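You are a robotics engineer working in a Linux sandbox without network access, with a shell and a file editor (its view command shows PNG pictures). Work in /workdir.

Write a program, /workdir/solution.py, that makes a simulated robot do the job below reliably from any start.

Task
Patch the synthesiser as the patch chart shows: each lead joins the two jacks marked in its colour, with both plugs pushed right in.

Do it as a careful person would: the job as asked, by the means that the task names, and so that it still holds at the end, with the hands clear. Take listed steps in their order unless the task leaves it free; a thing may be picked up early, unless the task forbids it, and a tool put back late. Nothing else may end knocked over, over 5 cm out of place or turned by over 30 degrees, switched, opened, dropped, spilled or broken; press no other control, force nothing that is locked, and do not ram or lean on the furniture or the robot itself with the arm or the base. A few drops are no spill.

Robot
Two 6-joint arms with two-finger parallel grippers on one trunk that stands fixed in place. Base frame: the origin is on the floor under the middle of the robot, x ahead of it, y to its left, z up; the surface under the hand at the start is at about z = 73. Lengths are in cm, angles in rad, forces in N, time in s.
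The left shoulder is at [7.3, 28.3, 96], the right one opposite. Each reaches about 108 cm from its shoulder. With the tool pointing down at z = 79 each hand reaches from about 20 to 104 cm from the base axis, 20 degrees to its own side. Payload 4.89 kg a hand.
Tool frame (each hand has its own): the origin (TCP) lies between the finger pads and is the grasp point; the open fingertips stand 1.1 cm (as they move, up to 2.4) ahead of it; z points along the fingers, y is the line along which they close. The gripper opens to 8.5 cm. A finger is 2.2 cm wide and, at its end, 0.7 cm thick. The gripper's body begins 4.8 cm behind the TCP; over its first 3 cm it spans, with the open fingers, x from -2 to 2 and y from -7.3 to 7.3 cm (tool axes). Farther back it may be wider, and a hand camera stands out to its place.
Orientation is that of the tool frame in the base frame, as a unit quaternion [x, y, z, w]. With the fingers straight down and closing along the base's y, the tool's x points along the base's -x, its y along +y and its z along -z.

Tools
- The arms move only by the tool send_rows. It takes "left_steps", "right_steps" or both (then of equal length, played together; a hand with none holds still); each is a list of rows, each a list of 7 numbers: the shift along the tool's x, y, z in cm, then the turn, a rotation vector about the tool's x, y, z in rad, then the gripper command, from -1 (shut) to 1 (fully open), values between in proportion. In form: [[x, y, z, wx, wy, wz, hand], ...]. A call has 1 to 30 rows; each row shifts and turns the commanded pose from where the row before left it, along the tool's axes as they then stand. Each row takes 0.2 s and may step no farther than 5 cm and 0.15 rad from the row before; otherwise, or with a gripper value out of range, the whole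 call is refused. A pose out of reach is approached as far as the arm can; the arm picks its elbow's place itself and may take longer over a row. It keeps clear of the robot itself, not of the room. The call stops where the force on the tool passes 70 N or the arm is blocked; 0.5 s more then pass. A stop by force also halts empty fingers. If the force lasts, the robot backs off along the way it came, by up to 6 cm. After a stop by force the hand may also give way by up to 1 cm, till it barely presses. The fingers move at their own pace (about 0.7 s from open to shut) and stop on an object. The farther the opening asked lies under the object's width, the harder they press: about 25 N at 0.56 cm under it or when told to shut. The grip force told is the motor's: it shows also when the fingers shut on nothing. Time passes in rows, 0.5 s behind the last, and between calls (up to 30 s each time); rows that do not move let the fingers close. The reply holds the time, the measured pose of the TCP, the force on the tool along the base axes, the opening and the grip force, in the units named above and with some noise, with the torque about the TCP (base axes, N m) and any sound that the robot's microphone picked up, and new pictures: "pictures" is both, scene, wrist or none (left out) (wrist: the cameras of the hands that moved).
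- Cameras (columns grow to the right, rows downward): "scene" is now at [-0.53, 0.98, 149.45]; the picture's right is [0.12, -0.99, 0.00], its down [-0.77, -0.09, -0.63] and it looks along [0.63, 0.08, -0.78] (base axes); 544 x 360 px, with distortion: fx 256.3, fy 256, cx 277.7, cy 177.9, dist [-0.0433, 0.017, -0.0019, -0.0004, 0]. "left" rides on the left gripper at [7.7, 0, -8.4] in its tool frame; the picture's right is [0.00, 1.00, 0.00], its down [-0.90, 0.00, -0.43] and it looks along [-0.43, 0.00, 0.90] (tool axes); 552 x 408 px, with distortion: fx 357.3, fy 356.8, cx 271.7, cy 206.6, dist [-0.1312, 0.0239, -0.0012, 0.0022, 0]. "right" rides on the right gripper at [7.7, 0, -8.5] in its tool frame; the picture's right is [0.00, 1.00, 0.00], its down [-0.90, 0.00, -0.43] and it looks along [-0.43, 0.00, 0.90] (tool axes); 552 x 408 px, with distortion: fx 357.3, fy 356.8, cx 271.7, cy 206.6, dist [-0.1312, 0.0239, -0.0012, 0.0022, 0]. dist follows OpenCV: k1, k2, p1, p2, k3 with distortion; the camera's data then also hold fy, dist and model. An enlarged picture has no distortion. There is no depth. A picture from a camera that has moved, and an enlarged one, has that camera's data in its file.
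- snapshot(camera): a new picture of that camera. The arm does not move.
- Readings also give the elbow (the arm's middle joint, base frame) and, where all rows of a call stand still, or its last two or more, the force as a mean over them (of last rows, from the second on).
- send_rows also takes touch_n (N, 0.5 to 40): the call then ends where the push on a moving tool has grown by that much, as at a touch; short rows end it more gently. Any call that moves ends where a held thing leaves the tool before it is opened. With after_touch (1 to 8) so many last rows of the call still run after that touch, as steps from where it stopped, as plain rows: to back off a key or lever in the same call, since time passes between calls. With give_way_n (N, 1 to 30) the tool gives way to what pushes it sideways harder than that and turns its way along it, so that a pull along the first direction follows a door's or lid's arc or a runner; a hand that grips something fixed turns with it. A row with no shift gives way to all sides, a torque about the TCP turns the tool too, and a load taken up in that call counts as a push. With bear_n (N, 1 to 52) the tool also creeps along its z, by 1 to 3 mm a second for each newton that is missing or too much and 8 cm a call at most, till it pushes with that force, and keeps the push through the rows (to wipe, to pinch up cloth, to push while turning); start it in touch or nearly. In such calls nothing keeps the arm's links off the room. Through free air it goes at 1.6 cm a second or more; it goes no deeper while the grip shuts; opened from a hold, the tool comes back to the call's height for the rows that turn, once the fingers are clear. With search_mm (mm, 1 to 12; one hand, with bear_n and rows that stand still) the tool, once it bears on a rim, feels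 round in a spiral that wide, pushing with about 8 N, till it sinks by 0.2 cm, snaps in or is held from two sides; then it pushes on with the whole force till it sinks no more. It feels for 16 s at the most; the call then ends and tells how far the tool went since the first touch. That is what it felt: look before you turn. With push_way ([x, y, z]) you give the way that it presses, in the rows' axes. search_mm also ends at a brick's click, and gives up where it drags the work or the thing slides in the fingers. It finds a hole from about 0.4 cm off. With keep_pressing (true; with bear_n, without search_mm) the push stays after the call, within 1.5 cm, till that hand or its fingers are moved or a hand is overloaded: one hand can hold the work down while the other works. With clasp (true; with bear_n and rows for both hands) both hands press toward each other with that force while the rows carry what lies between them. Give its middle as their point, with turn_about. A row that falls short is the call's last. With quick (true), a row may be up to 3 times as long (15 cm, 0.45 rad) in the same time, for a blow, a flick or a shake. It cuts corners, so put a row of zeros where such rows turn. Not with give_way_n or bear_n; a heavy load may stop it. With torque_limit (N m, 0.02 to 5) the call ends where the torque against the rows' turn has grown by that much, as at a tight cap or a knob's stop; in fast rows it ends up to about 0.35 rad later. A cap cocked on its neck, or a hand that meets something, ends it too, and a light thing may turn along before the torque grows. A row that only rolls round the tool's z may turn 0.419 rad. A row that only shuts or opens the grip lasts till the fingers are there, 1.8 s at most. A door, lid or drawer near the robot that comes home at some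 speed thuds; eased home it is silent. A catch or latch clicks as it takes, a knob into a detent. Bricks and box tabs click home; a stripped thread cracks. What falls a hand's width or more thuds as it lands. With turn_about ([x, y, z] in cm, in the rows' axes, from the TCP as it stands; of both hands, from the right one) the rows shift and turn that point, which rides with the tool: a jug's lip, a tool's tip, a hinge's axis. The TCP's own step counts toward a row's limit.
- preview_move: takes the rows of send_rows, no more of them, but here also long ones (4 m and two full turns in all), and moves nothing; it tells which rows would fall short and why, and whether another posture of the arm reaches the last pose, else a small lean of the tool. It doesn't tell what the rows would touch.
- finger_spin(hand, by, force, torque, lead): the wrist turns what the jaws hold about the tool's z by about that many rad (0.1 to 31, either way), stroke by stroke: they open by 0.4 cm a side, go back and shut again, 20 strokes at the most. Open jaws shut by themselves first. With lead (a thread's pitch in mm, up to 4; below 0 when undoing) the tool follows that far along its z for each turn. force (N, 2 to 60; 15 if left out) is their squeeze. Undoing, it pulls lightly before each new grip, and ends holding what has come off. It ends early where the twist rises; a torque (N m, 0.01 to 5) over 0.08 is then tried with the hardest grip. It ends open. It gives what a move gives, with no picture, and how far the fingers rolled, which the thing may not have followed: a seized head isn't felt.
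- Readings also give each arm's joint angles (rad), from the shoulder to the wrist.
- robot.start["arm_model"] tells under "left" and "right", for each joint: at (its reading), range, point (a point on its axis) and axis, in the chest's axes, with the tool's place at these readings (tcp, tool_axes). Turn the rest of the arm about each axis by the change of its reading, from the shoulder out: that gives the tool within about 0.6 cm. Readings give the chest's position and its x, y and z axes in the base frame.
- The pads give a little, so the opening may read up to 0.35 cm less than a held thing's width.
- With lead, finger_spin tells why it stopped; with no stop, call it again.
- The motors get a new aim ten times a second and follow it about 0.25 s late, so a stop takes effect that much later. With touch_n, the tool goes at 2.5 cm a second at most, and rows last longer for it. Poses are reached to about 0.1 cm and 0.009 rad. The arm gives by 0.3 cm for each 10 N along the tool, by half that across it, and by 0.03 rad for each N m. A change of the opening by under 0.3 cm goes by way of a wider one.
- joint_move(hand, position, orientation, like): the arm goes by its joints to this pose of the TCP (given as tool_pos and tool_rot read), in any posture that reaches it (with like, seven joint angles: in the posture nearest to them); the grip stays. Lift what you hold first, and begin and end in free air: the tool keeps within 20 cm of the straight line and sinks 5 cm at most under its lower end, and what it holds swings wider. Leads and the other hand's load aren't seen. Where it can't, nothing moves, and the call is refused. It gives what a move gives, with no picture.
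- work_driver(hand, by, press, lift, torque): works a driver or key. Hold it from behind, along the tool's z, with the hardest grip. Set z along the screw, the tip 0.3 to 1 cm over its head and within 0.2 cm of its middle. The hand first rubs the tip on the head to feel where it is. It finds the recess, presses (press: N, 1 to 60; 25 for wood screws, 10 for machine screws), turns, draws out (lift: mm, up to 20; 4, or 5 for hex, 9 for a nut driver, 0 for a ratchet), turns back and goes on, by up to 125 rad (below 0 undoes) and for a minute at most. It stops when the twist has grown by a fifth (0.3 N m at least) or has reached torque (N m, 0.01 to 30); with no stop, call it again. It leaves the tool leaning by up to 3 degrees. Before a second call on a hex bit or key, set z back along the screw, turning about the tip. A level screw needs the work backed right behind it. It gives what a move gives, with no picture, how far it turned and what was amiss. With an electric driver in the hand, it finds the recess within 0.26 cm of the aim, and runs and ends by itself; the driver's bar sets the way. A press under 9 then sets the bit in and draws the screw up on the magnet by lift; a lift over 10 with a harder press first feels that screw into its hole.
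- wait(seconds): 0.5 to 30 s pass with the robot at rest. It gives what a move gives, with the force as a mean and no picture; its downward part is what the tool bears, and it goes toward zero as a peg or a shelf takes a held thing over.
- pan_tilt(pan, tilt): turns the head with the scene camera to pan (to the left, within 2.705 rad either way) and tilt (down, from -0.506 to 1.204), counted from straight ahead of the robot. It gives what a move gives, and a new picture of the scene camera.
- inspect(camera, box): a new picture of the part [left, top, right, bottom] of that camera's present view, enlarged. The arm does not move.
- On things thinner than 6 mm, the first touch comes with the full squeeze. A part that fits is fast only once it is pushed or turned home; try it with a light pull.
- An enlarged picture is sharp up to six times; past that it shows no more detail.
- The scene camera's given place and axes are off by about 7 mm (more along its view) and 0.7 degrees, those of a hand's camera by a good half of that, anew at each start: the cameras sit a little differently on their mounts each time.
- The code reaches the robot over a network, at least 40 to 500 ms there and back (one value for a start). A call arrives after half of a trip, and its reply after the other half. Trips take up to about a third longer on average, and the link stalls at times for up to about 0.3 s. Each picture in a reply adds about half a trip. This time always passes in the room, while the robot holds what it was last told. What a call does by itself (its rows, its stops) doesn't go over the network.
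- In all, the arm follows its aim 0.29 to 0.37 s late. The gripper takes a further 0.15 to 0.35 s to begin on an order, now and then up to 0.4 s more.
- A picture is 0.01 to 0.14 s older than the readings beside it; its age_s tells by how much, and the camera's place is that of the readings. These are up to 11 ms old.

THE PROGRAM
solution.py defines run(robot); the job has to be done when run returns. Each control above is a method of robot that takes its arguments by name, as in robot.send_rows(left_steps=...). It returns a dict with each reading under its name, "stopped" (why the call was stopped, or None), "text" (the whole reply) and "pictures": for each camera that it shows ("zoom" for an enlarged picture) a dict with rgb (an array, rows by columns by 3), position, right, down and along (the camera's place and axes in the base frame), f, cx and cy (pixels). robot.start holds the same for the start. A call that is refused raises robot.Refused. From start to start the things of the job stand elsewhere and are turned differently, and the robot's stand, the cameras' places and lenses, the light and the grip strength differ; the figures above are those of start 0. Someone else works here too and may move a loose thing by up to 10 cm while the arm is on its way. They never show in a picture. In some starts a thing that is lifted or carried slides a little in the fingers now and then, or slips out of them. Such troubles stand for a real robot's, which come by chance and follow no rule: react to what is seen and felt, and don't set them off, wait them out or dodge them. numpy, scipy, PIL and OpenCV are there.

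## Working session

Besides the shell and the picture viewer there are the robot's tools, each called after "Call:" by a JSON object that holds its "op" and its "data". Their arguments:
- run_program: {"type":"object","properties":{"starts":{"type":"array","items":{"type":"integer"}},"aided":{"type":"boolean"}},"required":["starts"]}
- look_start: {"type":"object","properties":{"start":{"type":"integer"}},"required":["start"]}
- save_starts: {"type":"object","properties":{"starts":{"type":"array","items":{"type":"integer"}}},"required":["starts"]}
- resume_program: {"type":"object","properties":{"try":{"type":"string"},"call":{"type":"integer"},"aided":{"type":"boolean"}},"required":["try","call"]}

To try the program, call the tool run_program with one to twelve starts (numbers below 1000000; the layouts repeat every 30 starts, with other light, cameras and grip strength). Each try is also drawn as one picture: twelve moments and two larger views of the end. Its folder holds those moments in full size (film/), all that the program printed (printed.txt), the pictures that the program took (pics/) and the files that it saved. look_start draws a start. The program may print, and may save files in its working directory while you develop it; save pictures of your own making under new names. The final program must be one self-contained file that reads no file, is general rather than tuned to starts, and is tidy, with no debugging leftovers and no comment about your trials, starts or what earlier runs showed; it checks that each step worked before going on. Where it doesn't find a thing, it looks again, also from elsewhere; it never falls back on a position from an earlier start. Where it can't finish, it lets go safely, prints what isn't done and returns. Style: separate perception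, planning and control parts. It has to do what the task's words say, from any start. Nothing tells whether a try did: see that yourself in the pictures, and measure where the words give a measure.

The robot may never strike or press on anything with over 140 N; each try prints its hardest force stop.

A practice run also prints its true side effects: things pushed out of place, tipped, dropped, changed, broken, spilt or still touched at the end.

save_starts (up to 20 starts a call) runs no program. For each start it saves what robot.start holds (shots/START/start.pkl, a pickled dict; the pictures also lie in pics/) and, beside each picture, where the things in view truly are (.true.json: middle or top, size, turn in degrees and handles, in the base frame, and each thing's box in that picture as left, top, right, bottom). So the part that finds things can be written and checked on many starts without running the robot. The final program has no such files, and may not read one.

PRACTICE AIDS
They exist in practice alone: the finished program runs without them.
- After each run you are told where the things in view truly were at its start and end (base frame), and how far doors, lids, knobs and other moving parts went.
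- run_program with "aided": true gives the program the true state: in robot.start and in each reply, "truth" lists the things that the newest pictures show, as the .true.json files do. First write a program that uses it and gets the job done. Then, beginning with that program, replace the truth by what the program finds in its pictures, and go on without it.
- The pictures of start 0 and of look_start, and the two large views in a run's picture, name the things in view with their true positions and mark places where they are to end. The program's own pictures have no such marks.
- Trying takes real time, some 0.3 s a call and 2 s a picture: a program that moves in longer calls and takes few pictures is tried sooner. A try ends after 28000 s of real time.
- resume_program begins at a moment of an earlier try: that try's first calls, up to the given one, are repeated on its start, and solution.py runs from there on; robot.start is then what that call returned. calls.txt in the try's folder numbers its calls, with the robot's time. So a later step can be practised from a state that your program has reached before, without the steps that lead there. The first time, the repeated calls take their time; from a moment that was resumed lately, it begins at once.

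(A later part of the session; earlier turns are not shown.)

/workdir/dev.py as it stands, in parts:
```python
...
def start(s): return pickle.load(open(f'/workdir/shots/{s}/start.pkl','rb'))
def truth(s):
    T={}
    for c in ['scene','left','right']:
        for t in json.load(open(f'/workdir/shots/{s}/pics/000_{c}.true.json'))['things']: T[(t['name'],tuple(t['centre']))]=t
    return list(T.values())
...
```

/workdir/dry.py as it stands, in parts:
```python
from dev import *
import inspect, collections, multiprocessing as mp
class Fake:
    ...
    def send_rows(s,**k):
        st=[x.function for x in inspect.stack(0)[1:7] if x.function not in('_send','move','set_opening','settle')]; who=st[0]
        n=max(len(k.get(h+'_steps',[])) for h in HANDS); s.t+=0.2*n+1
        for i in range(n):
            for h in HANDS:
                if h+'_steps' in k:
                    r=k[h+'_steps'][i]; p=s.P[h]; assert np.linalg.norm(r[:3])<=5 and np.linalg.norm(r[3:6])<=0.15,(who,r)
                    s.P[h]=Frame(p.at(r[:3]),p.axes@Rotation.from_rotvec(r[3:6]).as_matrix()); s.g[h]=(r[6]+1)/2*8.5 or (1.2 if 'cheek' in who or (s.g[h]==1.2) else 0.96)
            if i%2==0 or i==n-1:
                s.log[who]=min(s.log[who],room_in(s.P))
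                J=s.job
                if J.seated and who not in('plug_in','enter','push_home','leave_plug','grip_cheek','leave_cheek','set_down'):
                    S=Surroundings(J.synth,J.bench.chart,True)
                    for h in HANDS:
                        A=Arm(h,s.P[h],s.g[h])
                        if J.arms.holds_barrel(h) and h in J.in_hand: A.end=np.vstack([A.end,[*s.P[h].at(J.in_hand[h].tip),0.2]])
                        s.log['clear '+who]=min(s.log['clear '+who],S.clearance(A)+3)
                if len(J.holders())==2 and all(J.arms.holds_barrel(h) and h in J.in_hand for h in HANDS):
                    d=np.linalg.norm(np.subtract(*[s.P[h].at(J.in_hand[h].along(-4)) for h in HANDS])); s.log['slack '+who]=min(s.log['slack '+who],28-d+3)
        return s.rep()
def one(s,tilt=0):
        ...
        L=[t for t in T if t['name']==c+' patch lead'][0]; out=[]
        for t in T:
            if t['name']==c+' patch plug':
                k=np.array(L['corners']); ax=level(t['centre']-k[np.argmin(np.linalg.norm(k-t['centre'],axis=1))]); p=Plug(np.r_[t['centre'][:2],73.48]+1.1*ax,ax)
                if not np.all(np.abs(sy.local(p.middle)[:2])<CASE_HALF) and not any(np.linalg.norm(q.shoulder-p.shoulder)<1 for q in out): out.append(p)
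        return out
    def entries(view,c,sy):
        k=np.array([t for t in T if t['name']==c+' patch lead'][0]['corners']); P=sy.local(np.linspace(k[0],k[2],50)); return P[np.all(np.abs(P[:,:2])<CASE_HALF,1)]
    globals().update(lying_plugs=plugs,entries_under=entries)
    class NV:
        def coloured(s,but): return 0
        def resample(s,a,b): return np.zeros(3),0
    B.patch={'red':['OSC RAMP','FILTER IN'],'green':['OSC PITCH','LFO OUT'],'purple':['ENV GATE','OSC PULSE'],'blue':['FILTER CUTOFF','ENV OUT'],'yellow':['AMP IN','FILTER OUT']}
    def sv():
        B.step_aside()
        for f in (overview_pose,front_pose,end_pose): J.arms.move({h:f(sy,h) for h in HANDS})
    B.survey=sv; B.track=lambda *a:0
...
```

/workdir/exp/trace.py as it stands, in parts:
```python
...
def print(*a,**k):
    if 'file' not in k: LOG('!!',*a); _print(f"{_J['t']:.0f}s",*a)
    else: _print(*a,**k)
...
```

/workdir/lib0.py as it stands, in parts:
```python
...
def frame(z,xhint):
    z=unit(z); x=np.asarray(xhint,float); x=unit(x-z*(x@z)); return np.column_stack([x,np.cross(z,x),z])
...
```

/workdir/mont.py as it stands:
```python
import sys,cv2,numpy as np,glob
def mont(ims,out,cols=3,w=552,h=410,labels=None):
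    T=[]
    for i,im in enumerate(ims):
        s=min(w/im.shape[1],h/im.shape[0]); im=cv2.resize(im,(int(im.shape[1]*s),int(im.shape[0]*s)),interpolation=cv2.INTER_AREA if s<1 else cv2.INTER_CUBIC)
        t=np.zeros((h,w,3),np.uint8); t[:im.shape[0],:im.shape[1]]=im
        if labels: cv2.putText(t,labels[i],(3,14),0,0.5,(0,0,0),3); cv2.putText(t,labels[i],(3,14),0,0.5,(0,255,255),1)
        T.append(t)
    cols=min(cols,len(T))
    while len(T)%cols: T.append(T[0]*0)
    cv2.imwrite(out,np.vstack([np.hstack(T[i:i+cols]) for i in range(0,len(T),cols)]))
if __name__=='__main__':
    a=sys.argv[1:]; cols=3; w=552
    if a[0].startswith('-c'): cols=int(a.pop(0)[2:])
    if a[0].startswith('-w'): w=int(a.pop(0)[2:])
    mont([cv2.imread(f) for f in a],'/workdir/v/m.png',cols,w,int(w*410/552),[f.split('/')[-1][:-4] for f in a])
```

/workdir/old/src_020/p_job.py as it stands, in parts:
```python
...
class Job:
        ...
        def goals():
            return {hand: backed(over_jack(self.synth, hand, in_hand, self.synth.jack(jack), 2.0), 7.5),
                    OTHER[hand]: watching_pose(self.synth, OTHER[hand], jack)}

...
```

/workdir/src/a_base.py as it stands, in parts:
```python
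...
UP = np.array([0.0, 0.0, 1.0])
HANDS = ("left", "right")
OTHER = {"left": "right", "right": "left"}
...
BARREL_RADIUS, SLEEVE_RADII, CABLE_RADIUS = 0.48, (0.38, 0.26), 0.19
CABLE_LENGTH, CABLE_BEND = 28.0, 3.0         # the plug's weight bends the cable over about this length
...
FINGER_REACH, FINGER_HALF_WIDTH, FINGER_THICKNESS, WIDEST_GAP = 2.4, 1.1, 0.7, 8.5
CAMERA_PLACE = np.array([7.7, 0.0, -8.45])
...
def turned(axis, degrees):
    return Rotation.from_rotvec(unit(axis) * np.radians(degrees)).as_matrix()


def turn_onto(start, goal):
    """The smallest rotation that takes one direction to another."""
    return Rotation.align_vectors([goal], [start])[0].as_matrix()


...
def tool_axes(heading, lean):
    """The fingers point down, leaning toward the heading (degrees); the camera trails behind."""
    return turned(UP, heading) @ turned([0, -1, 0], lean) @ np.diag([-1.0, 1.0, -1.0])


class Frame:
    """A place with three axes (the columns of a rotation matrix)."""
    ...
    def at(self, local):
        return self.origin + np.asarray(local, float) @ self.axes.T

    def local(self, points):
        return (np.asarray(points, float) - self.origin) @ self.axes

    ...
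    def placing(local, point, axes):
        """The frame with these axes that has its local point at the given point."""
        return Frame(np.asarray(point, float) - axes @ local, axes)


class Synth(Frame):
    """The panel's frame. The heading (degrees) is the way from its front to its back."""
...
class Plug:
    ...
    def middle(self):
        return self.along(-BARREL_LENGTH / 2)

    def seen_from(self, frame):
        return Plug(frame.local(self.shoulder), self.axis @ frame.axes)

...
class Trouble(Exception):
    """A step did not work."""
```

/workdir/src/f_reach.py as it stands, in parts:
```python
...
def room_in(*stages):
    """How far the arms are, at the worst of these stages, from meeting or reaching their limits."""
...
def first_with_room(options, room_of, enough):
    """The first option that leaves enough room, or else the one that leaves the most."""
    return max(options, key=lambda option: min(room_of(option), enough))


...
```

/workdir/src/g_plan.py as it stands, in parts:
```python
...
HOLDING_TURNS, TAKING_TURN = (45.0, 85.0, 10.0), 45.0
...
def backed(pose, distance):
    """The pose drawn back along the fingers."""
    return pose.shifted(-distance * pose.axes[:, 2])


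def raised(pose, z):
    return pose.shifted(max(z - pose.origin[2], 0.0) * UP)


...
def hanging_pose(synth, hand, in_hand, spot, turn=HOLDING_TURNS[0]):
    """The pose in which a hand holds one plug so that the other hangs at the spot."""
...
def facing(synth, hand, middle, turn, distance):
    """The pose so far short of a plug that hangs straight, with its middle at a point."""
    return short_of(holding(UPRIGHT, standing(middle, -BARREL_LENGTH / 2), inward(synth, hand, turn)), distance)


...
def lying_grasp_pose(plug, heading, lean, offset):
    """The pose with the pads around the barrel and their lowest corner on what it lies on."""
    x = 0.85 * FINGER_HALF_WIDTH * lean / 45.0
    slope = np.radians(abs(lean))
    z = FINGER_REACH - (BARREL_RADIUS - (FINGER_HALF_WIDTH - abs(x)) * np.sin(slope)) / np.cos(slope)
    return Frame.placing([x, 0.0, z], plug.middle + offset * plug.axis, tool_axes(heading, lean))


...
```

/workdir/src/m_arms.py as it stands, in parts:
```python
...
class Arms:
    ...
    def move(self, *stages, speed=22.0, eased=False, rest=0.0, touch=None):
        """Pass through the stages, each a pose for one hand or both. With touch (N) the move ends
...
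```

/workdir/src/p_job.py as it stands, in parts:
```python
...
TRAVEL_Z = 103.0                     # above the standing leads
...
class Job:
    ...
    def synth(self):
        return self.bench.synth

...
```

```bash
cd /workdir && sed -i 's/^from dev import \*/from dev import *\nimport dev/; s/globals().update(lying/vars(dev).update(lying/; s/globals()\[.print.\]/vars(dev)["print"]/g' dry.py && time OMP_NUM_THREADS=1 python3 dry.py 10 2>&1 | tail -32
```

```text
 0 x58 t465 spots 2 2 r:l0 g:r0 p:r0 b:r0 y:l0 | clear go_before 2.2, clear take_loose_plug 3.0 | 
 1 x58 t409 spots 6 2 r:l0 g:r0 p:r0 b:r0 | clear go_before 2.2 | 18x yellow lead: no plug of it is in sight with room around it; 1x Not done: the yellow lead from AMP IN to FILTER OUT.
 2 x57 t463 spots 2 14 r:l0 g:r0 p:r0 b:r0 y:l0 | clear go_before 2.2, clear take_loose_plug 2.7 | 
 3 x73 t487 spots -2 2 r:l0 g:r0 p:r0 b:l6 y:l0 | clear go_before 2.2, clear draw_out 1.4 | 
 4 x80 t513 spots -6 -6 r:l0 g:r0 p:r0 b:l6 y:r6 | pick_up 2.3, hang_lead 2.3, see 3.0, take_loose_plug 3.0, let_hang 3.0, go_before 3.0, clear go_before 2.2, draw_out 2.3, clear draw_out 1.4, grip_cheek 2.8, leave_cheek 2.3 | 
 5 x54 t515 spots 6 10 r:l0 g:r0 p:r0 b:l6 y:r6 | clear go_before 2.2, clear take_loose_plug 2.4, clear draw_out 1.4 | 
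 6 x64 t495 spots 2 2 r:l9 g:r0 p:r0 b:r0 y:l0 | pick_up -2.4, draw_out 1.1, set_down 1.1, leave_cheek 1.1, hang_lead -5.4, clear go_before 2.2 | 
 7 x70 t459 spots -6 2 r:l0 g:r0 p:r0 b:r0 y:l0 | clear go_before 2.2 | 
 8 x59 t486 spots 2 2 r:l0 g:r0 p:r0 b:r0 y:r6 | clear go_before 2.2, clear draw_out 1.4 | 
 9 x51 t467 spots 10 10 r:l0 g:r0 p:r0 b:r0 y:l0 | hang_lead 2.1, clear go_before 2.2, clear take_loose_plug 2.7 | 
10 x63 t460 spots 2 2 r:l0 g:r0 p:r0 b:r0 y:l0 | clear go_before 2.2 | 
11 x64 t513 spots 2 2 r:r6 g:r0 p:r0 b:r0 y:r6 | pick_up 2.6, clear go_before 2.2, clear take_loose_plug 2.9, clear draw_out 1.4 | 
12 x63 t467 spots 2 6 r:l0 g:r0 p:r0 b:r0 y:l0 | clear go_before 2.2 | 
13 x67 t515 spots 2 2 r:r6 g:r0 p:r0 b:l6 y:l0 | clear go_before 2.2, clear draw_out 1.4 | 
14 x58 t468 spots 2 2 r:l0 g:r0 p:r0 b:r0 y:l0 | clear go_before 2.2, clear take_loose_plug 3.0 | 
15 x77 t543 spots 2 -6 r:r6 g:l6 p:r0 b:l6 y:l0 | clear go_before 2.2, clear draw_out 1.4 | 
16 x56 t517 spots 10 2 r:l0 g:r0 p:r0 b:l6 y:r6 | pick_up 2.6, clear go_before 2.2, clear take_loose_plug 2.6, clear draw_out 1.4 | 
17 x49 t412 spots 14 6 g:r0 p:r0 b:r0 y:l0 | go_before 2.7, clear go_before 2.2 | 18x red lead: no plug of it is in sight with room around it; 1x Not done: the red lead from OSC RAMP to FILTER IN.
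18 x63 t539 spots -6 2 r:l0 g:l6 p:r0 b:l6 y:r6 | clear go_before 2.2, clear draw_out 1.4, clear take_loose_plug 2.8 | 
19 x56 t519 spots 6 2 r:r6 g:r0 p:r0 b:l6 y:l0 | pick_up 0.4, clear go_before 2.2, clear draw_out 1.4 | 
20 x57 t517 spots 6 6 r:l0 g:l6 p:r0 b:l6 y:l0 | clear go_before 2.2, clear draw_out 1.4, clear take_loose_plug 2.9 | 
21 x60 t462 spots 2 2 r:l0 g:r0 p:r0 b:r0 y:l0 | clear go_before 2.2 | 
22 x57 t460 spots 2 2 r:l0 g:r0 p:r0 b:r0 y:l0 | take_loose_plug 2.0, clear go_before 2.2 | 
23 x64 t513 spots 2 2 r:l0 g:r0 p:r0 b:l6 y:r6 | clear go_before 2.2, clear take_loose_plug 2.9, clear draw_out 1.4 | 
24 x58 t457 spots 6 2 r:l0 g:r0 p:r0 b:r0 y:l0 | clear go_before 2.2, clear take_loose_plug 2.8, clear let_hang 3.0 | 
25 x65 t484 spots 2 2 r:l0 g:r0 p:r0 b:r0 y:r6 | clear go_before 2.2, clear draw_out 1.4 | 
26 x69 t514 spots 2 2 r:l0 g:r0 p:r0 b:l6 y:r6 | clear go_before 2.2, clear draw_out 1.4 | 
27 x63 t485 spots 2 2 r:l0 g:r0 p:r0 b:r0 y:r6 | clear go_before 2.2, clear draw_out 1.4 | 
28 x55 t465 spots 6 6 r:l0 g:r0 p:r0 b:r0 y:l0 | clear go_before 2.2 | 
29 x62 t462 spots 2 2 r:l0 g:r0 p:r0 b:r0 y:l0 | clear go_before 2.2, clear take_loose_plug 3.0 | 
real	2m50.835s
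user	5m18.129s
sys	0m1.194s
```

```bash
cd /workdir && python3 - <<'E'
s=open('dry.py').read()
s=s.replace("                s.log[who]=min(s.log[who],room_in(s.P))\n","""                rm=room_in(s.P); s.log[who]=min(s.log[who],rm)
                if rm<1.5 and len(sys.argv)>2: sys.stdout.write(f"{who} {i}/{n} {rm:.1f} "+str([(s.P[h].origin.round(),s.P[h].axes[:,2].round(1),round(Arm(h,s.P[h]).room,1)) for h in HANDS]).replace('array','').replace('np.float64','')+'\\n')
""")
open('dry.py','w').write(s)
E
OMP_NUM_THREADS=1 python3 dry.py 10 6 | cut -c1-200 | awk 'NR%3==0' | head -30; OMP_NUM_THREADS=1 python3 dry.py 10 19 | cut -c1-200; python3 - <<'E'
import sys; sys.path.insert(0,'/workdir')
from dev import *
for s,c in ((17,'red'),(6,'red'),(1,'yellow')):
    sy=Synth(*pickle.load(open('synths.pkl','rb'))[s])
    for t in truth(s):
        if t['name'].startswith(c+' patch'): print(s,t['name'],t['centre'],sy.local(t['centre'])[:2],t.get('corners'))
E
```

```text
draw_out 16/18 1.3 [(([ 77.,  30., 113.]), ([-0.3, -0.1, -1. ]), (1.3)), (([69., -9., 89.]), ([ 0. , -0.3, -1. ]), (14.3))]
set_down 2/18 1.1 [(([ 77.,  30., 113.]), ([-0.3, -0.1, -1. ]), (1.1)), (([69., -9., 88.]), ([ 0. , -0.2, -1. ]), (14.4))]
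set_down 8/18 1.1 [(([ 77.,  30., 113.]), ([-0.3, -0.1, -1. ]), (1.1)), (([ 69., -11.,  85.]), ([ 0. , -0.1, -1. ]), (14.6))]
set_down 14/18 1.1 [(([ 77.,  30., 113.]), ([-0.3, -0.1, -1. ]), (1.1)), (([ 69., -11.,  83.]), ([ 0. , -0.1, -1. ]), (14.9))]
set_down 0/10 1.1 [(([ 77.,  30., 113.]), ([-0.3, -0.1, -1. ]), (1.1)), (([ 69., -12.,  81.]), ([ 0., -0., -1.]), (15.0))]
set_down 6/10 1.1 [(([ 77.,  30., 113.]), ([-0.3, -0.1, -1. ]), (1.1)), (([ 69., -12.,  80.]), ([ 0., -0., -1.]), (15.0))]
leave_cheek 0/1 1.1 [(([ 77.,  30., 113.]), ([-0.3, -0.1, -1. ]), (1.1)), (([ 69., -12.,  79.]), ([-0., -0., -1.]), (15.0))]
leave_cheek 4/6 1.1 [(([ 77.,  30., 113.]), ([-0.3, -0.1, -1. ]), (1.1)), (([ 71., -18.,  97.]), ([-0., -0., -1.]), (15.0))]
hang_lead 2/18 -3.0 [(([ 77.,  30., 120.]), ([-0.3, -0.1, -1. ]), (-3.0)), (([ 71., -20., 100.]), ([-0., -0., -1.]), (15.0))]
hang_lead 8/18 0.3 [(([ 75.,  30., 124.]), ([-0.1, -0.1, -1. ]), (0.3)), (([ 71., -20., 100.]), ([-0., -0., -1.]), (15.0))]
pick_up 10/17 0.4 [(([ 63.,  32., 100.]), ([-0.,  0., -1.]), (15.0)), (([35., 27., 99.]), ([ 0.4, -0. , -0.9]), (9.3))]
19 x56 t519 spots 6 2 r:r6 g:r0 p:r0 b:l6 y:l0 | pick_up 0.4, clear go_before 2.2, clear draw_out 1.4 | 
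17 red patch lead [66.1, 31.6, 73.2] [-20.66  18.7 ] [[52.0, 31.0, 73.5], [52.0, 31.0, 73.5], [80.1, 32.2, 73.5], [80.1, 32.2, 73.5]]
17 red patch plug [49.7, 30.9, 73.5] [-21.4   2.3] None
17 red patch plug [82.4, 32.3, 73.5] [-19.94  35.  ] None
6 red patch lead [65.5, 15.2, 73.3] [-10.81   2.14] [[52.2, 10.9, 73.5], [52.2, 10.9, 73.5], [78.7, 19.5, 73.5], [78.7, 19.5, 73.5]]
6 red patch plug [81.0, 20.0, 73.5] [-14.24  18.  ] None
1 yellow patch lead [74.1, 18.4, 73.2] [-17.5   18.32] [[60.1, 19.7, 73.5], [88.2, 17.2, 73.5], [88.2, 17.2, 73.5], [60.1, 19.7, 73.5]]
1 yellow patch plug [57.8, 19.9, 73.5] [-21.12   2.36] None
1 yellow patch plug [90.5, 17.0, 73.5] [-13.98  34.4 ] None
```

```bash
cd /workdir && cat > ed.py <<'E'
class Ed:
    def __init__(s,f): s.p='/workdir/src/'+f; s.s=open(s.p).read()
    def R(s,a,b):
        assert s.s.count(a)==1,(s.s.count(a),a); s.s=s.s.replace(a,b); return s
    def B(s,a,b,new):
        i=s.s.index(a); j=s.s.index(b,i) if b else len(s.s); s.s=s.s[:i]+new+s.s[j:]; return s
    def __enter__(s): return s
    def __exit__(s,*e):
        if e[0] is None: open(s.p,'w').write(s.s)
E
python3 - <<'E'
from ed import Ed
with Ed('f_reach.py') as e: e.R('pad / 2 + 2.7','pad + 2.1')
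with Ed('g_plan.py') as e:
    e.R('''def short_of(''','''def way_round(synth, start, goal):
    """A pose on the way to a hanging pose, so that the hanging lead goes round the synthesiser."""
    u, _, z = synth.local(goal.origin)
    return Frame(synth.at([u, synth.local(start.origin)[1], z]), goal.axes)


def short_of(''')
    e.R('''def plan_roles(''','''def plan_approach(synth, grasp):
    """The first stage of a grasp: the picker high over the plug and the other hand out of its way."""
    other = OTHER[grasp.hand]
    waiting = (waiting_pose if grasp.lifter else overview_pose)(synth, other)
    plumb = Frame(grasp.pose.origin, turn_onto(grasp.pose.axes[:, 2], -UP) @ grasp.pose.axes)
    return first_with_room([{grasp.hand: raised(pose, TRAVEL_Z), other: waiting}
                            for pose in (backed(grasp.pose, 14.0), plumb)], room_in, 5.0)


def plan_roles(''')
    e.R("PLUG_OPENING, CHEEK","TRAVEL_Z = 103.0                     # above the standing leads\nPLUG_OPENING, CHEEK")
with Ed('p_job.py') as e:
    e.R("TRAVEL_Z = 103.0                     # above the standing leads\n","")
    e.R('''            self.arms.move({hand: raised(backed(grasp.pose, 14.0), TRAVEL_Z),
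                            other: (waiting_pose if grasp.lifter else overview_pose)(self.synth, other)},
                           {hand: backed(grasp.pose, 14.0)}, {hand: backed(grasp.pose, 5.0)})
''','''            self.arms.move(plan_approach(self.synth, grasp), *({hand: backed(grasp.pose, d)} for d in (14.0, 5.0)))
''')
    e.R('''        if np.linalg.norm(hanging.origin - self.arms.pose(holder).origin) > 2.0 or turn != HOLDING_TURNS[0]:
            self.arms.move({holder: raised(self.arms.pose(holder), hanging.origin[2])}, {holder: hanging},
                           speed=20.0, eased=True)
''','''        pose = self.arms.pose(holder)
        if np.linalg.norm(hanging.at(CAMERA_PLACE) - pose.at(CAMERA_PLACE)) > 2.0:
            self.arms.move({holder: way_round(self.synth, pose, hanging)}, {holder: hanging}, speed=20.0, eased=True)
''')
    e.R("self.synth.origin[2] + CABLE_LENGTH + 8.0","self.spot[2] + CABLE_LENGTH")
E
OMP_NUM_THREADS=1 python3 dry.py 75 2>&1 | sed 's/clear go_before 2.2//;s/clear draw_out 1.4//' | cut -c1-330
```

```text
 0 x58 t479 spots 2 2 r:l0 g:r0 p:r0 b:r0 y:l0 | take_loose_plug 2.6, go_before -2.8, , clear take_loose_plug 2.0, clear let_hang 2.8 | 
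 1 x58 t429 spots 6 2 r:l0 g:r0 p:r0 b:r0 | take_loose_plug 1.3, let_hang -0.4, , clear take_loose_plug 2.8 | 1x green lead: the hanging plug points the wrong way; 18x yellow lead: no plug of it is in sight with room around it; 1x Not done: the yellow lead from AMP IN to FILTER OUT.
 2 x57 t474 spots 2 14 r:l0 g:r0 p:r0 b:r0 y:l0 | take_loose_plug 1.6, let_hang 2.9, go_before -1.0, , clear take_loose_plug 0.7, clear let_hang 2.8 | 
 3 x73 t507 spots -2 2 r:l0 g:r0 p:r0 b:l6 y:l0 | go_before -2.3, ,  | 1x green lead: the hanging plug points the wrong way
 4 x80 t542 spots -6 -6 r:l0 g:r0 p:r0 b:l6 y:r6 | pick_up 2.3, hang_lead 2.3, see 3.0, take_loose_plug 2.4, let_hang 2.7, go_before 2.1, , clear take_loose_plug 1.9, clear let_hang 1.9, draw_out 2.3, , grip_cheek 2.8, leave_cheek 2.3 | 1x blue lead: the hanging plug points the wrong way; 1x yellow lead: the hanging plug points 
 5 x54 t539 spots 6 10 r:l0 g:r0 p:r0 b:l6 y:r6 | take_loose_plug 1.2, let_hang -4.2, go_before -2.4, , clear take_loose_plug 1.8,  | 1x purple lead: the hanging plug points the wrong way
 6 x64 t515 spots 2 2 r:l9 g:r0 p:r0 b:r0 y:l0 | draw_out 1.1, set_down 1.1, leave_cheek 1.1, hang_lead 1.3, take_loose_plug 1.7, let_hang 0.2, , clear take_loose_plug 1.7 | 1x blue lead: the hanging plug points the wrong way
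 7 x70 t473 spots -6 2 r:l0 g:r0 p:r0 b:r0 y:l0 | take_loose_plug -0.7, let_hang 2.1, go_before -1.5, , clear take_loose_plug 2.5 | 
 8 x59 t523 spots 2 2 r:l0 g:r0 p:r0 b:r0 y:r6 | take_loose_plug 2.8, go_before 2.9, ,  | 2x red lead: the hanging plug points the wrong way; 1x green lead: the hanging plug points the wrong way
 9 x51 t551 spots 10 10 r:l0 g:r0 p:r0 b:r0 y:l0 y:l0 | take_loose_plug 1.3, let_hang -0.1, go_before -0.4, , clear take_loose_plug 2.6, clear let_hang 2.6 | 3x yellow lead: the hanging plug points the wrong way
10 x63 t482 spots 2 2 r:l0 g:r0 p:r0 b:r0 y:l0 | take_loose_plug 0.3, go_before 1.3, , clear take_loose_plug 2.0, clear let_hang 2.0 | 1x blue lead: the hanging plug points the wrong way
11 x64 t541 spots 2 2 r:r6 g:r0 p:r0 b:r0 y:r6 | pick_up 2.6, take_loose_plug 1.1, let_hang -1.2, go_before 1.7, , clear take_loose_plug 2.1,  | 1x red lead: the hanging plug points the wrong way; 1x blue lead: the hanging plug points the wrong way
12 x63 t503 spots 2 6 r:l0 g:r0 p:r0 b:r0 y:l0 | take_loose_plug -0.1, go_before -7.6, , clear take_loose_plug 2.8 | 1x red lead: the hanging plug points the wrong way; 2x purple lead: the hanging plug points the wrong way
13 x67 t538 spots 2 2 r:r6 g:r0 p:r0 b:l6 y:l0 | take_loose_plug -1.6, go_before -1.9, , clear take_loose_plug 2.6,  | 1x green lead: the hanging plug points the wrong way
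14 x58 t492 spots 2 2 r:l0 g:r0 p:r0 b:r0 y:l0 | go_before -3.7,  | 1x red lead: the hanging plug points the wrong way
15 x77 t587 spots 2 -6 r:r6 g:l6 p:r0 b:l6 y:l0 | pick_up 1.8, hang_lead -3.3, see -0.9, take_loose_plug 0.5, let_hang 1.9, go_before 0.5, ,  | 2x purple lead: the hanging plug points the wrong way; 1x blue lead: the hanging plug points the wrong way; 1x yellow lead: the hanging plug points the wrong way
16 x56 t536 spots 10 2 r:l0 g:r0 p:r0 b:l6 y:r6 | pick_up 2.6, take_loose_plug 0.9, let_hang -1.2, go_before -4.9, , clear take_loose_plug 2.7,  | 
17 x49 t423 spots 14 6 g:r0 p:r0 b:r0 y:l0 | take_loose_plug 1.6, go_before 0.2,  | 18x red lead: no plug of it is in sight with room around it; 1x Not done: the red lead from OSC RAMP to FILTER IN.
18 x63 t572 spots -6 2 r:l0 g:l6 p:r0 b:l6 y:r6 | hang_lead 2.9, see 2.4, take_loose_plug -1.1, go_before -0.8, , , clear take_loose_plug 2.6, clear let_hang 2.9 | 1x red lead: the hanging plug points the wrong way; 1x blue lead: the hanging plug points the wrong way; 1x yellow lead: the hanging plug points the wrong way
19 x56 t540 spots 6 2 r:r6 g:r0 p:r0 b:l6 y:l0 | pick_up 2.9, take_loose_plug 1.8, let_hang 1.8, go_before -4.0, , clear take_loose_plug 1.8, clear let_hang 1.8,  | 1x blue lead: the hanging plug points the wrong way
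20 x57 t559 spots 6 6 r:l0 g:l6 p:r0 b:l6 y:l0 | hang_lead 2.6, take_loose_plug 0.5, let_hang -3.1, go_before -1.1, , , clear take_loose_plug 1.6 | 2x green lead: the hanging plug points the wrong way; 2x yellow lead: the hanging plug points the wrong way
21 x60 t476 spots 2 2 r:l0 g:r0 p:r0 b:r0 y:l0 | take_loose_plug -1.2, let_hang 2.5, go_before -0.8, , clear take_loose_plug -1.0, clear let_hang 1.8 | 
22 x57 t501 spots 2 2 r:l0 g:r0 p:r0 b:r0 y:l0 | take_loose_plug 1.1, go_before -3.6,  | 1x red lead: the hanging plug points the wrong way; 3x yellow lead: the hanging plug points the wrong way
23 x64 t531 spots 2 2 r:l0 g:r0 p:r0 b:l6 y:r6 | take_loose_plug 2.7, go_before -3.9, ,  | 
24 x58 t483 spots 6 2 r:l0 g:r0 p:r0 b:r0 y:l0 | take_loose_plug 0.5, go_before 1.0,  | 1x red lead: the hanging plug points the wrong way; 1x yellow lead: the hanging plug points the wrong way
25 x65 t513 spots 2 2 r:l0 g:r0 p:r0 b:r0 y:r6 | take_loose_plug 0.7, let_hang 1.6, , clear take_loose_plug 2.0, clear let_hang 2.0,  | 1x purple lead: the hanging plug points the wrong way; 1x blue lead: the hanging plug points the wrong way
26 x69 t537 spots 2 2 r:l0 g:r0 p:r0 b:l6 y:r6 | hang_lead 1.5, see 1.5, take_loose_plug 1.5, let_hang 2.4, go_before -4.7, ,  | 1x yellow lead: the hanging plug points the wrong way
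27 x63 t500 spots 2 2 r:l0 g:r0 p:r0 b:r0 y:r6 | take_loose_plug 0.3, let_hang 0.8, go_before -4.2, , clear take_loose_plug 2.0,  | 
28 x55 t485 spots 6 6 r:l0 g:r0 p:r0 b:r0 y:l0 | take_loose_plug 2.1, let_hang -3.3,  | 
29 x62 t477 spots 2 2 r:l0 g:r0 p:r0 b:r0 y:l0 | take_loose_plug 1.5, let_hang -0.4, go_before -3.2, , clear take_loose_plug 1.6, clear let_hang 3.0 | 
```

```bash
cd /workdir && python3 - <<'E'
from ed import Ed
with Ed('p_job.py') as e:
    e.R('''            raise Trouble("the fingers missed the hanging plug")
        self.in_hand[hand] = plug.seen_from(self.arms.pose(hand))
''','''            raise Trouble("the fingers missed the hanging plug")
        self.in_hand[hand] = plug.seen_from(self.arms.pose(hand))
        usual = facing(self.synth, hand, np.r_[self.spot[:2], plug.middle[2] + 1.0], TAKING_TURN, 0.0)
        if turn_between(pose, usual) > 0.3 or self.troubles:
            self.arms.move({hand: usual, holder: hanging_pose(self.synth, holder, self.in_hand[holder], self.spot)})
''')
    e.R("Rotation.from_matrix(new.pose.axes.T @ grasp.pose.axes).magnitude() < 0.3","turn_between(new.pose, grasp.pose) < 0.3")
with Ed('m_arms.py') as e:
    e.R('''            seconds = max(max(np.linalg.norm(goals[hand].origin - pose.origin) / speed,
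                              Rotation.from_matrix(pose.axes.T @ goals[hand].axes).magnitude() / 0.7)
''','''            seconds = max(max(np.linalg.norm(goals[hand].origin - pose.origin) / speed,
                              turn_between(pose, goals[hand]) / 0.7)
''')
with Ed('a_base.py') as e:
    e.R('''class Synth(Frame):''','''def turn_between(frame, other):
    """In radians."""
    return Rotation.from_matrix(frame.axes.T @ other.axes).magnitude()


class Synth(Frame):''')
with Ed('g_plan.py') as e:
    e.B('def lying_grasp_pose','def plan_grasps','''def lying_grasp_pose(plug, heading, lean, roll, offset):
    """The pose with the pads around the barrel and their lowest corner on what it lies on."""
    x = 0.85 * FINGER_HALF_WIDTH * lean / 45.0
    slope = np.radians(abs(lean))
    z = FINGER_REACH - (BARREL_RADIUS - (FINGER_HALF_WIDTH - abs(x)) * np.sin(slope)) / np.cos(slope)
    axes = turned(plug.axis, roll) @ tool_axes(heading, lean)
    return Frame.placing([x, 0.0, z], plug.middle + offset * plug.axis, axes)


''')
    e.R('''    for heading, lean in itertools.product(headings, (0, 15, 25, 35, -15, -30)):
        usual = lying_grasp_pose(plug, heading, lean, 0.0)''','''    for heading, lean, roll in itertools.product(headings, (0, 15, 25, 35, -15, -30), (0, 10, -10)):
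        usual = lying_grasp_pose(plug, heading, lean, roll, 0.0)''')
    e.R("lying_grasp_pose(plug, heading, lean, offset)","lying_grasp_pose(plug, heading, lean, roll, offset)")
    e.R("+ 0.15 * max(8.0 - room, 0.0) + 0.25 * lift","+ 0.15 * abs(roll) + 0.15 * max(8.0 - room, 0.0) + 0.25 * lift")
E
OMP_NUM_THREADS=1 python3 dry.py 75 2>&1 > /tmp/o.txt; sed 's/clear go_before 2.2//;s/clear draw_out 1.4//;s/lead: the hanging plug points the wrong way/WW/g' /tmp/o.txt | sed -E 's/(clear )?[a-z_]+ [23]\.[0-9],?//g' | tr -s ' ,' | cut -c1-200
```

```text
 0 x58 t501 spots 2 2 r:l0 g:r0 p:r0 b:r0 y:l0 | take_loose_plug 1.5, , | 
 1 x58 t504 spots 6 2 r:l0 g:r0 p:r0 b:r0 y:l0 | take_loose_plug 1.3, , | 1x green WW
 2 x57 t496 spots 2 14 r:l0 g:r0 p:r0 b:r0 y:l0 | take_loose_plug 1.6, , clear take_loose_plug 0.7 | 
 3 x73 t531 spots -2 2 r:l0 g:r0 p:r0 b:l6 y:l0 | take_loose_plug 0.7, , | 1x green WW
 4 x80 t566 spots -6 -6 r:l0 g:r0 p:r0 b:l6 y:r6 | , clear take_loose_plug 1.9, , | 1x blue WW; 1x yellow WW
 5 x54 t563 spots 6 10 r:l0 g:r0 p:r0 b:l6 y:r6 | take_loose_plug 0.5, , clear take_loose_plug 1.8, | 1x purple WW
 6 x64 t539 spots 2 2 r:l9 g:r0 p:r0 b:r0 y:l0 | draw_out 1.1, set_down 1.1, leave_cheek 1.1, hang_lead 1.3, take_loose_plug 1.7, , clear take_loose_plug 1.7 | 1x blue WW
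 7 x70 t496 spots -6 2 r:l0 g:r0 p:r0 b:r0 y:l0 | take_loose_plug -0.7, , | 
 8 x59 t544 spots 2 2 r:l0 g:r0 p:r0 b:r0 y:r6 | , | 2x red WW; 1x green WW
 9 x51 t575 spots 10 10 r:l0 g:r0 p:r0 b:r0 y:l0 y:l0 | take_loose_plug 1.3, , | 3x yellow WW
10 x63 t504 spots 2 2 r:l0 g:r0 p:r0 b:r0 y:l0 | take_loose_plug 0.3, , | 1x blue WW
11 x64 t565 spots 2 2 r:r6 g:r0 p:r0 b:r0 y:r6 | take_loose_plug 1.1, , | 1x red WW; 1x blue WW
12 x63 t526 spots 2 6 r:l0 g:r0 p:r0 b:r0 y:l0 | take_loose_plug -4.2, , | 1x red WW; 2x purple WW
13 x67 t564 spots 2 2 r:r6 g:r0 p:r0 b:l6 y:l0 | take_loose_plug -2.3, , | 1x green WW
14 x58 t516 spots 2 2 r:l0 g:r0 p:r0 b:r0 y:l0 | take_loose_plug -0.6, | 1x red WW
15 x77 t611 spots 2 -6 r:r6 g:l6 p:r0 b:l6 y:l0 | pick_up 1.8, hang_lead -3.3, see -0.9, take_loose_plug 0.5, , | 2x purple WW; 1x blue WW; 1x yellow WW
16 x56 t560 spots 10 2 r:l0 g:r0 p:r0 b:l6 y:r6 | take_loose_plug -0.9, , | 
17 x49 t511 spots 14 6 r:l0 g:r0 p:r0 b:r0 y:l0 | take_loose_plug 1.6, go_before -0.9, , | 1x blue WW
18 x63 t596 spots -6 2 r:l0 g:l6 p:r0 b:l6 y:r6 | take_loose_plug -1.1, , , | 1x red WW; 1x blue WW; 1x yellow WW
19 x56 t565 spots 6 2 r:r6 g:r0 p:r0 b:l6 y:l0 | take_loose_plug 1.0, , clear take_loose_plug 1.8, | 1x blue WW
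20 x57 t583 spots 6 6 r:l0 g:l6 p:r0 b:l6 y:l0 | take_loose_plug 0.5, , , clear take_loose_plug 1.6 | 2x green WW; 2x yellow WW
21 x60 t499 spots 2 2 r:l0 g:r0 p:r0 b:r0 y:l0 | take_loose_plug -1.2, , clear take_loose_plug -1.0 | 
22 x57 t524 spots 2 2 r:l0 g:r0 p:r0 b:r0 y:l0 | take_loose_plug 1.1, | 1x red WW; 3x yellow WW
23 x64 t553 spots 2 2 r:l0 g:r0 p:r0 b:l6 y:r6 | take_loose_plug -1.6, , | 
24 x58 t507 spots 6 2 r:l0 g:r0 p:r0 b:r0 y:l0 | take_loose_plug 0.5, | 1x red WW; 1x yellow WW
25 x65 t534 spots 2 2 r:l0 g:r0 p:r0 b:r0 y:r6 | take_loose_plug 0.7, , | 1x purple WW; 1x blue WW
26 x69 t559 spots 2 2 r:l0 g:r0 p:r0 b:l6 y:r6 | hang_lead 1.5, see 1.5, take_loose_plug -1.0, , | 1x yellow WW
27 x63 t523 spots 2 2 r:l0 g:r0 p:r0 b:r0 y:r6 | take_loose_plug 0.3, , | 
28 x55 t506 spots 6 6 r:l0 g:r0 p:r0 b:r0 y:l0 | take_loose_plug 0.8, | 
29 x62 t501 spots 2 2 r:l0 g:r0 p:r0 b:r0 y:l0 | take_loose_plug 1.5, , clear take_loose_plug 1.6 | 
```

```bash
cd /workdir && ls && wc -l src/*.py && cat build.py && cat exp/trace.py exp/go.py
```

```text
__pycache__
build.py
dev.py
dry.py
ed.py
exp
lib0.py
meas1.py
mont.py
old
pics
runs
shots
solution.py
src
start0
synths.pkl
t1.py
t10.py
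t11.py
t12.py
t13.py
t14.py
t15.py
t16.py
t17.py
t2.py
t3.py
t4.py
t5.py
t6.py
t7.py
t8.py
t9.py
trace.txt
v
  159 src/a_base.py
  121 src/b_view.py
  182 src/c_synth.py
  186 src/d_plug.py
   93 src/f_reach.py
  304 src/g_plan.py
  135 src/m_arms.py
  577 src/p_job.py
 1757 total
import glob,sys
src=''.join(open(f).read() for f in sorted(glob.glob('/workdir/src/*.py')))
if len(sys.argv)>1:
    src=src.replace('\ndef run(robot)','\ndef run_final(robot)')
    for f in sys.argv[1:]: src+='\n\n'+open(f).read()
open('/workdir/solution.py','w').write(src)
# development tracing
import pickle, time as _time, inspect as _inspect, traceback as _tb
np.set_printoptions(precision=2,suppress=True,linewidth=200)
_LOG=open('trace.txt','w'); _J={'truth':[],'n':0,'t':0}
def LOG(*a): print(f"[{_J['n']:3d} {_J['t']:6.1f}]",*a,file=_LOG,flush=True)
class _Spy:
    def __init__(s,r): s._r=r; s.start=r.start; s.Refused=r.Refused
    def __getattr__(s,n):
        f=getattr(s._r,n)
        def g(**k):
            rep=f(**k); _J['n']+=1; _J['t']=rep.get('time_s',_J['t'])
            if rep.get('pictures') and 'truth' in rep: _J['truth']=rep['truth']
            fr=[x.function for x in _inspect.stack(0)[1:7] if x.function not in('_send','w','g','move','look','look_closely','set_opening','<genexpr>','<listcomp>','wait')][:1]
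            if n=='send_rows':
                hs=[h for h in HANDS if h+'_steps' in k]
                LOG('  ',fr[0],len(k[hs[0]+'_steps']),*[f"{h[0].upper()} {rep[h+'_tool_pos']} F{rep[h+'_force']} g{rep[h+'_finger_gap']}" for h in hs],(rep['stopped'] or '').split(';')[0].replace('the force on the tool changed by as much as was asked','TOUCH'),*[l for l in rep['text'].split('\n') if l.startswith('heard') or 'since the first' in l])
                if 'short' in rep['text'] or 'reach' in rep['text']: LOG('     TEXT',rep['text'].split('\n')[-1][:300])
            else: LOG('  ',fr[0],n,k)
            return rep
        return g
def _true(colour,p):
    T=[t for t in _J['truth'] if t['name']==colour+' patch plug']
    if not T: return ''
    t=min(T,key=lambda t:np.linalg.norm(t['centre']-p.along(-1.1)))
    return f"err {p.along(-1.1)-t['centre']} tilt {angle_between(p.axis,-UP):.1f}/{t.get('tilt')}"
_fit=fit_plug
def fit_plug(views,colour,guess,*a,**k):
    p,*ag=_fit(views,colour,guess,*a,**k)
    LOG('fit',_inspect.stack(0)[1].function,len(views),colour,p.shoulder,p.axis,'moved',p.middle-guess.middle,'ag',*[f'{x:.3f}' for x in ag],_true(colour,p)); return (p,*ag)
_hole=find_hole
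def _wrap(cls,name,after=None):
    f=getattr(cls,name)
    def w(s,*a,**k):
        LOG('>',name,*[x for x in a if isinstance(x,(str,Exception))])
        r=f(s,*a,**k)
        if after: LOG('<',name,after(s,r,*a))
        return r
    setattr(cls,name,w)
def _inh(s,h):
    p=s.in_hand[h]; return f"in hand d {(p.shoulder-UPRIGHT.shoulder)@np.column_stack([FORWARD,[0,1,0],PIN_WAY])} ang {np.degrees(p.axis@np.column_stack([FORWARD,[0,1,0]]))}"
for _n in ['pick_up','lift_off','draw_out','let_hang','plug_in','push_home','pull_out','press_again','put_down','check']: _wrap(Job,_n)
_wrap(Job,'take_loose_plug',lambda s,r,c,h:_inh(s,h)+f' spot off {s.plug_of(h).middle-s.spot}')
_wrap(Job,'measure',lambda s,r,c,h,j:_inh(s,h)+f' hole {s.synth.local(r)[:2]-JACKS[j]}')
_tr=Bench._track_in
def _tr2(s,v):
    b=s.synth; r=_tr(s,v); LOG('track',r,f'{np.abs(s.synth.at(JACK_PLACES)-b.at(JACK_PLACES)).max():.2f} {s.synth.origin} {s.synth.heading:.2f}'); return r
Bench._track_in=_tr2
_print=print
def print(*a,**k):
    if 'file' not in k: LOG('!!',*a); _print(f"{_J['t']:.0f}s",*a)
    else: _print(*a,**k)
_ffh=Arms.feel_for_hole
def _ffh2(s,h): print('search',h); _ffh(s,h)
Arms.feel_for_hole=_ffh2
_wrap(Bench,'survey',lambda s,r:f'{s.synth.origin} {s.synth.heading:.2f} chart {s.synth.local(s.chart.origin)} {len(s.patch)}')
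_cg=Job.choose_grasp
def _cg2(s,c):
    r=_cg(s,c); g=r[0] if isinstance(r,tuple) else r
    LOG('grasp',c,g.hand,g.lifter,g.lift,s.synth.local(g.pose.origin),'z',g.pose.axes[:,2],g.opening,round(g.cost,2)); return r
Job.choose_grasp=_cg2
def run(robot):
    try: run_final(_Spy(robot))
    except Exception: LOG(_tb.format_exc()); print(_tb.format_exc())
    print('cpu',round(_time.process_time()),'t',_J['t'])
```

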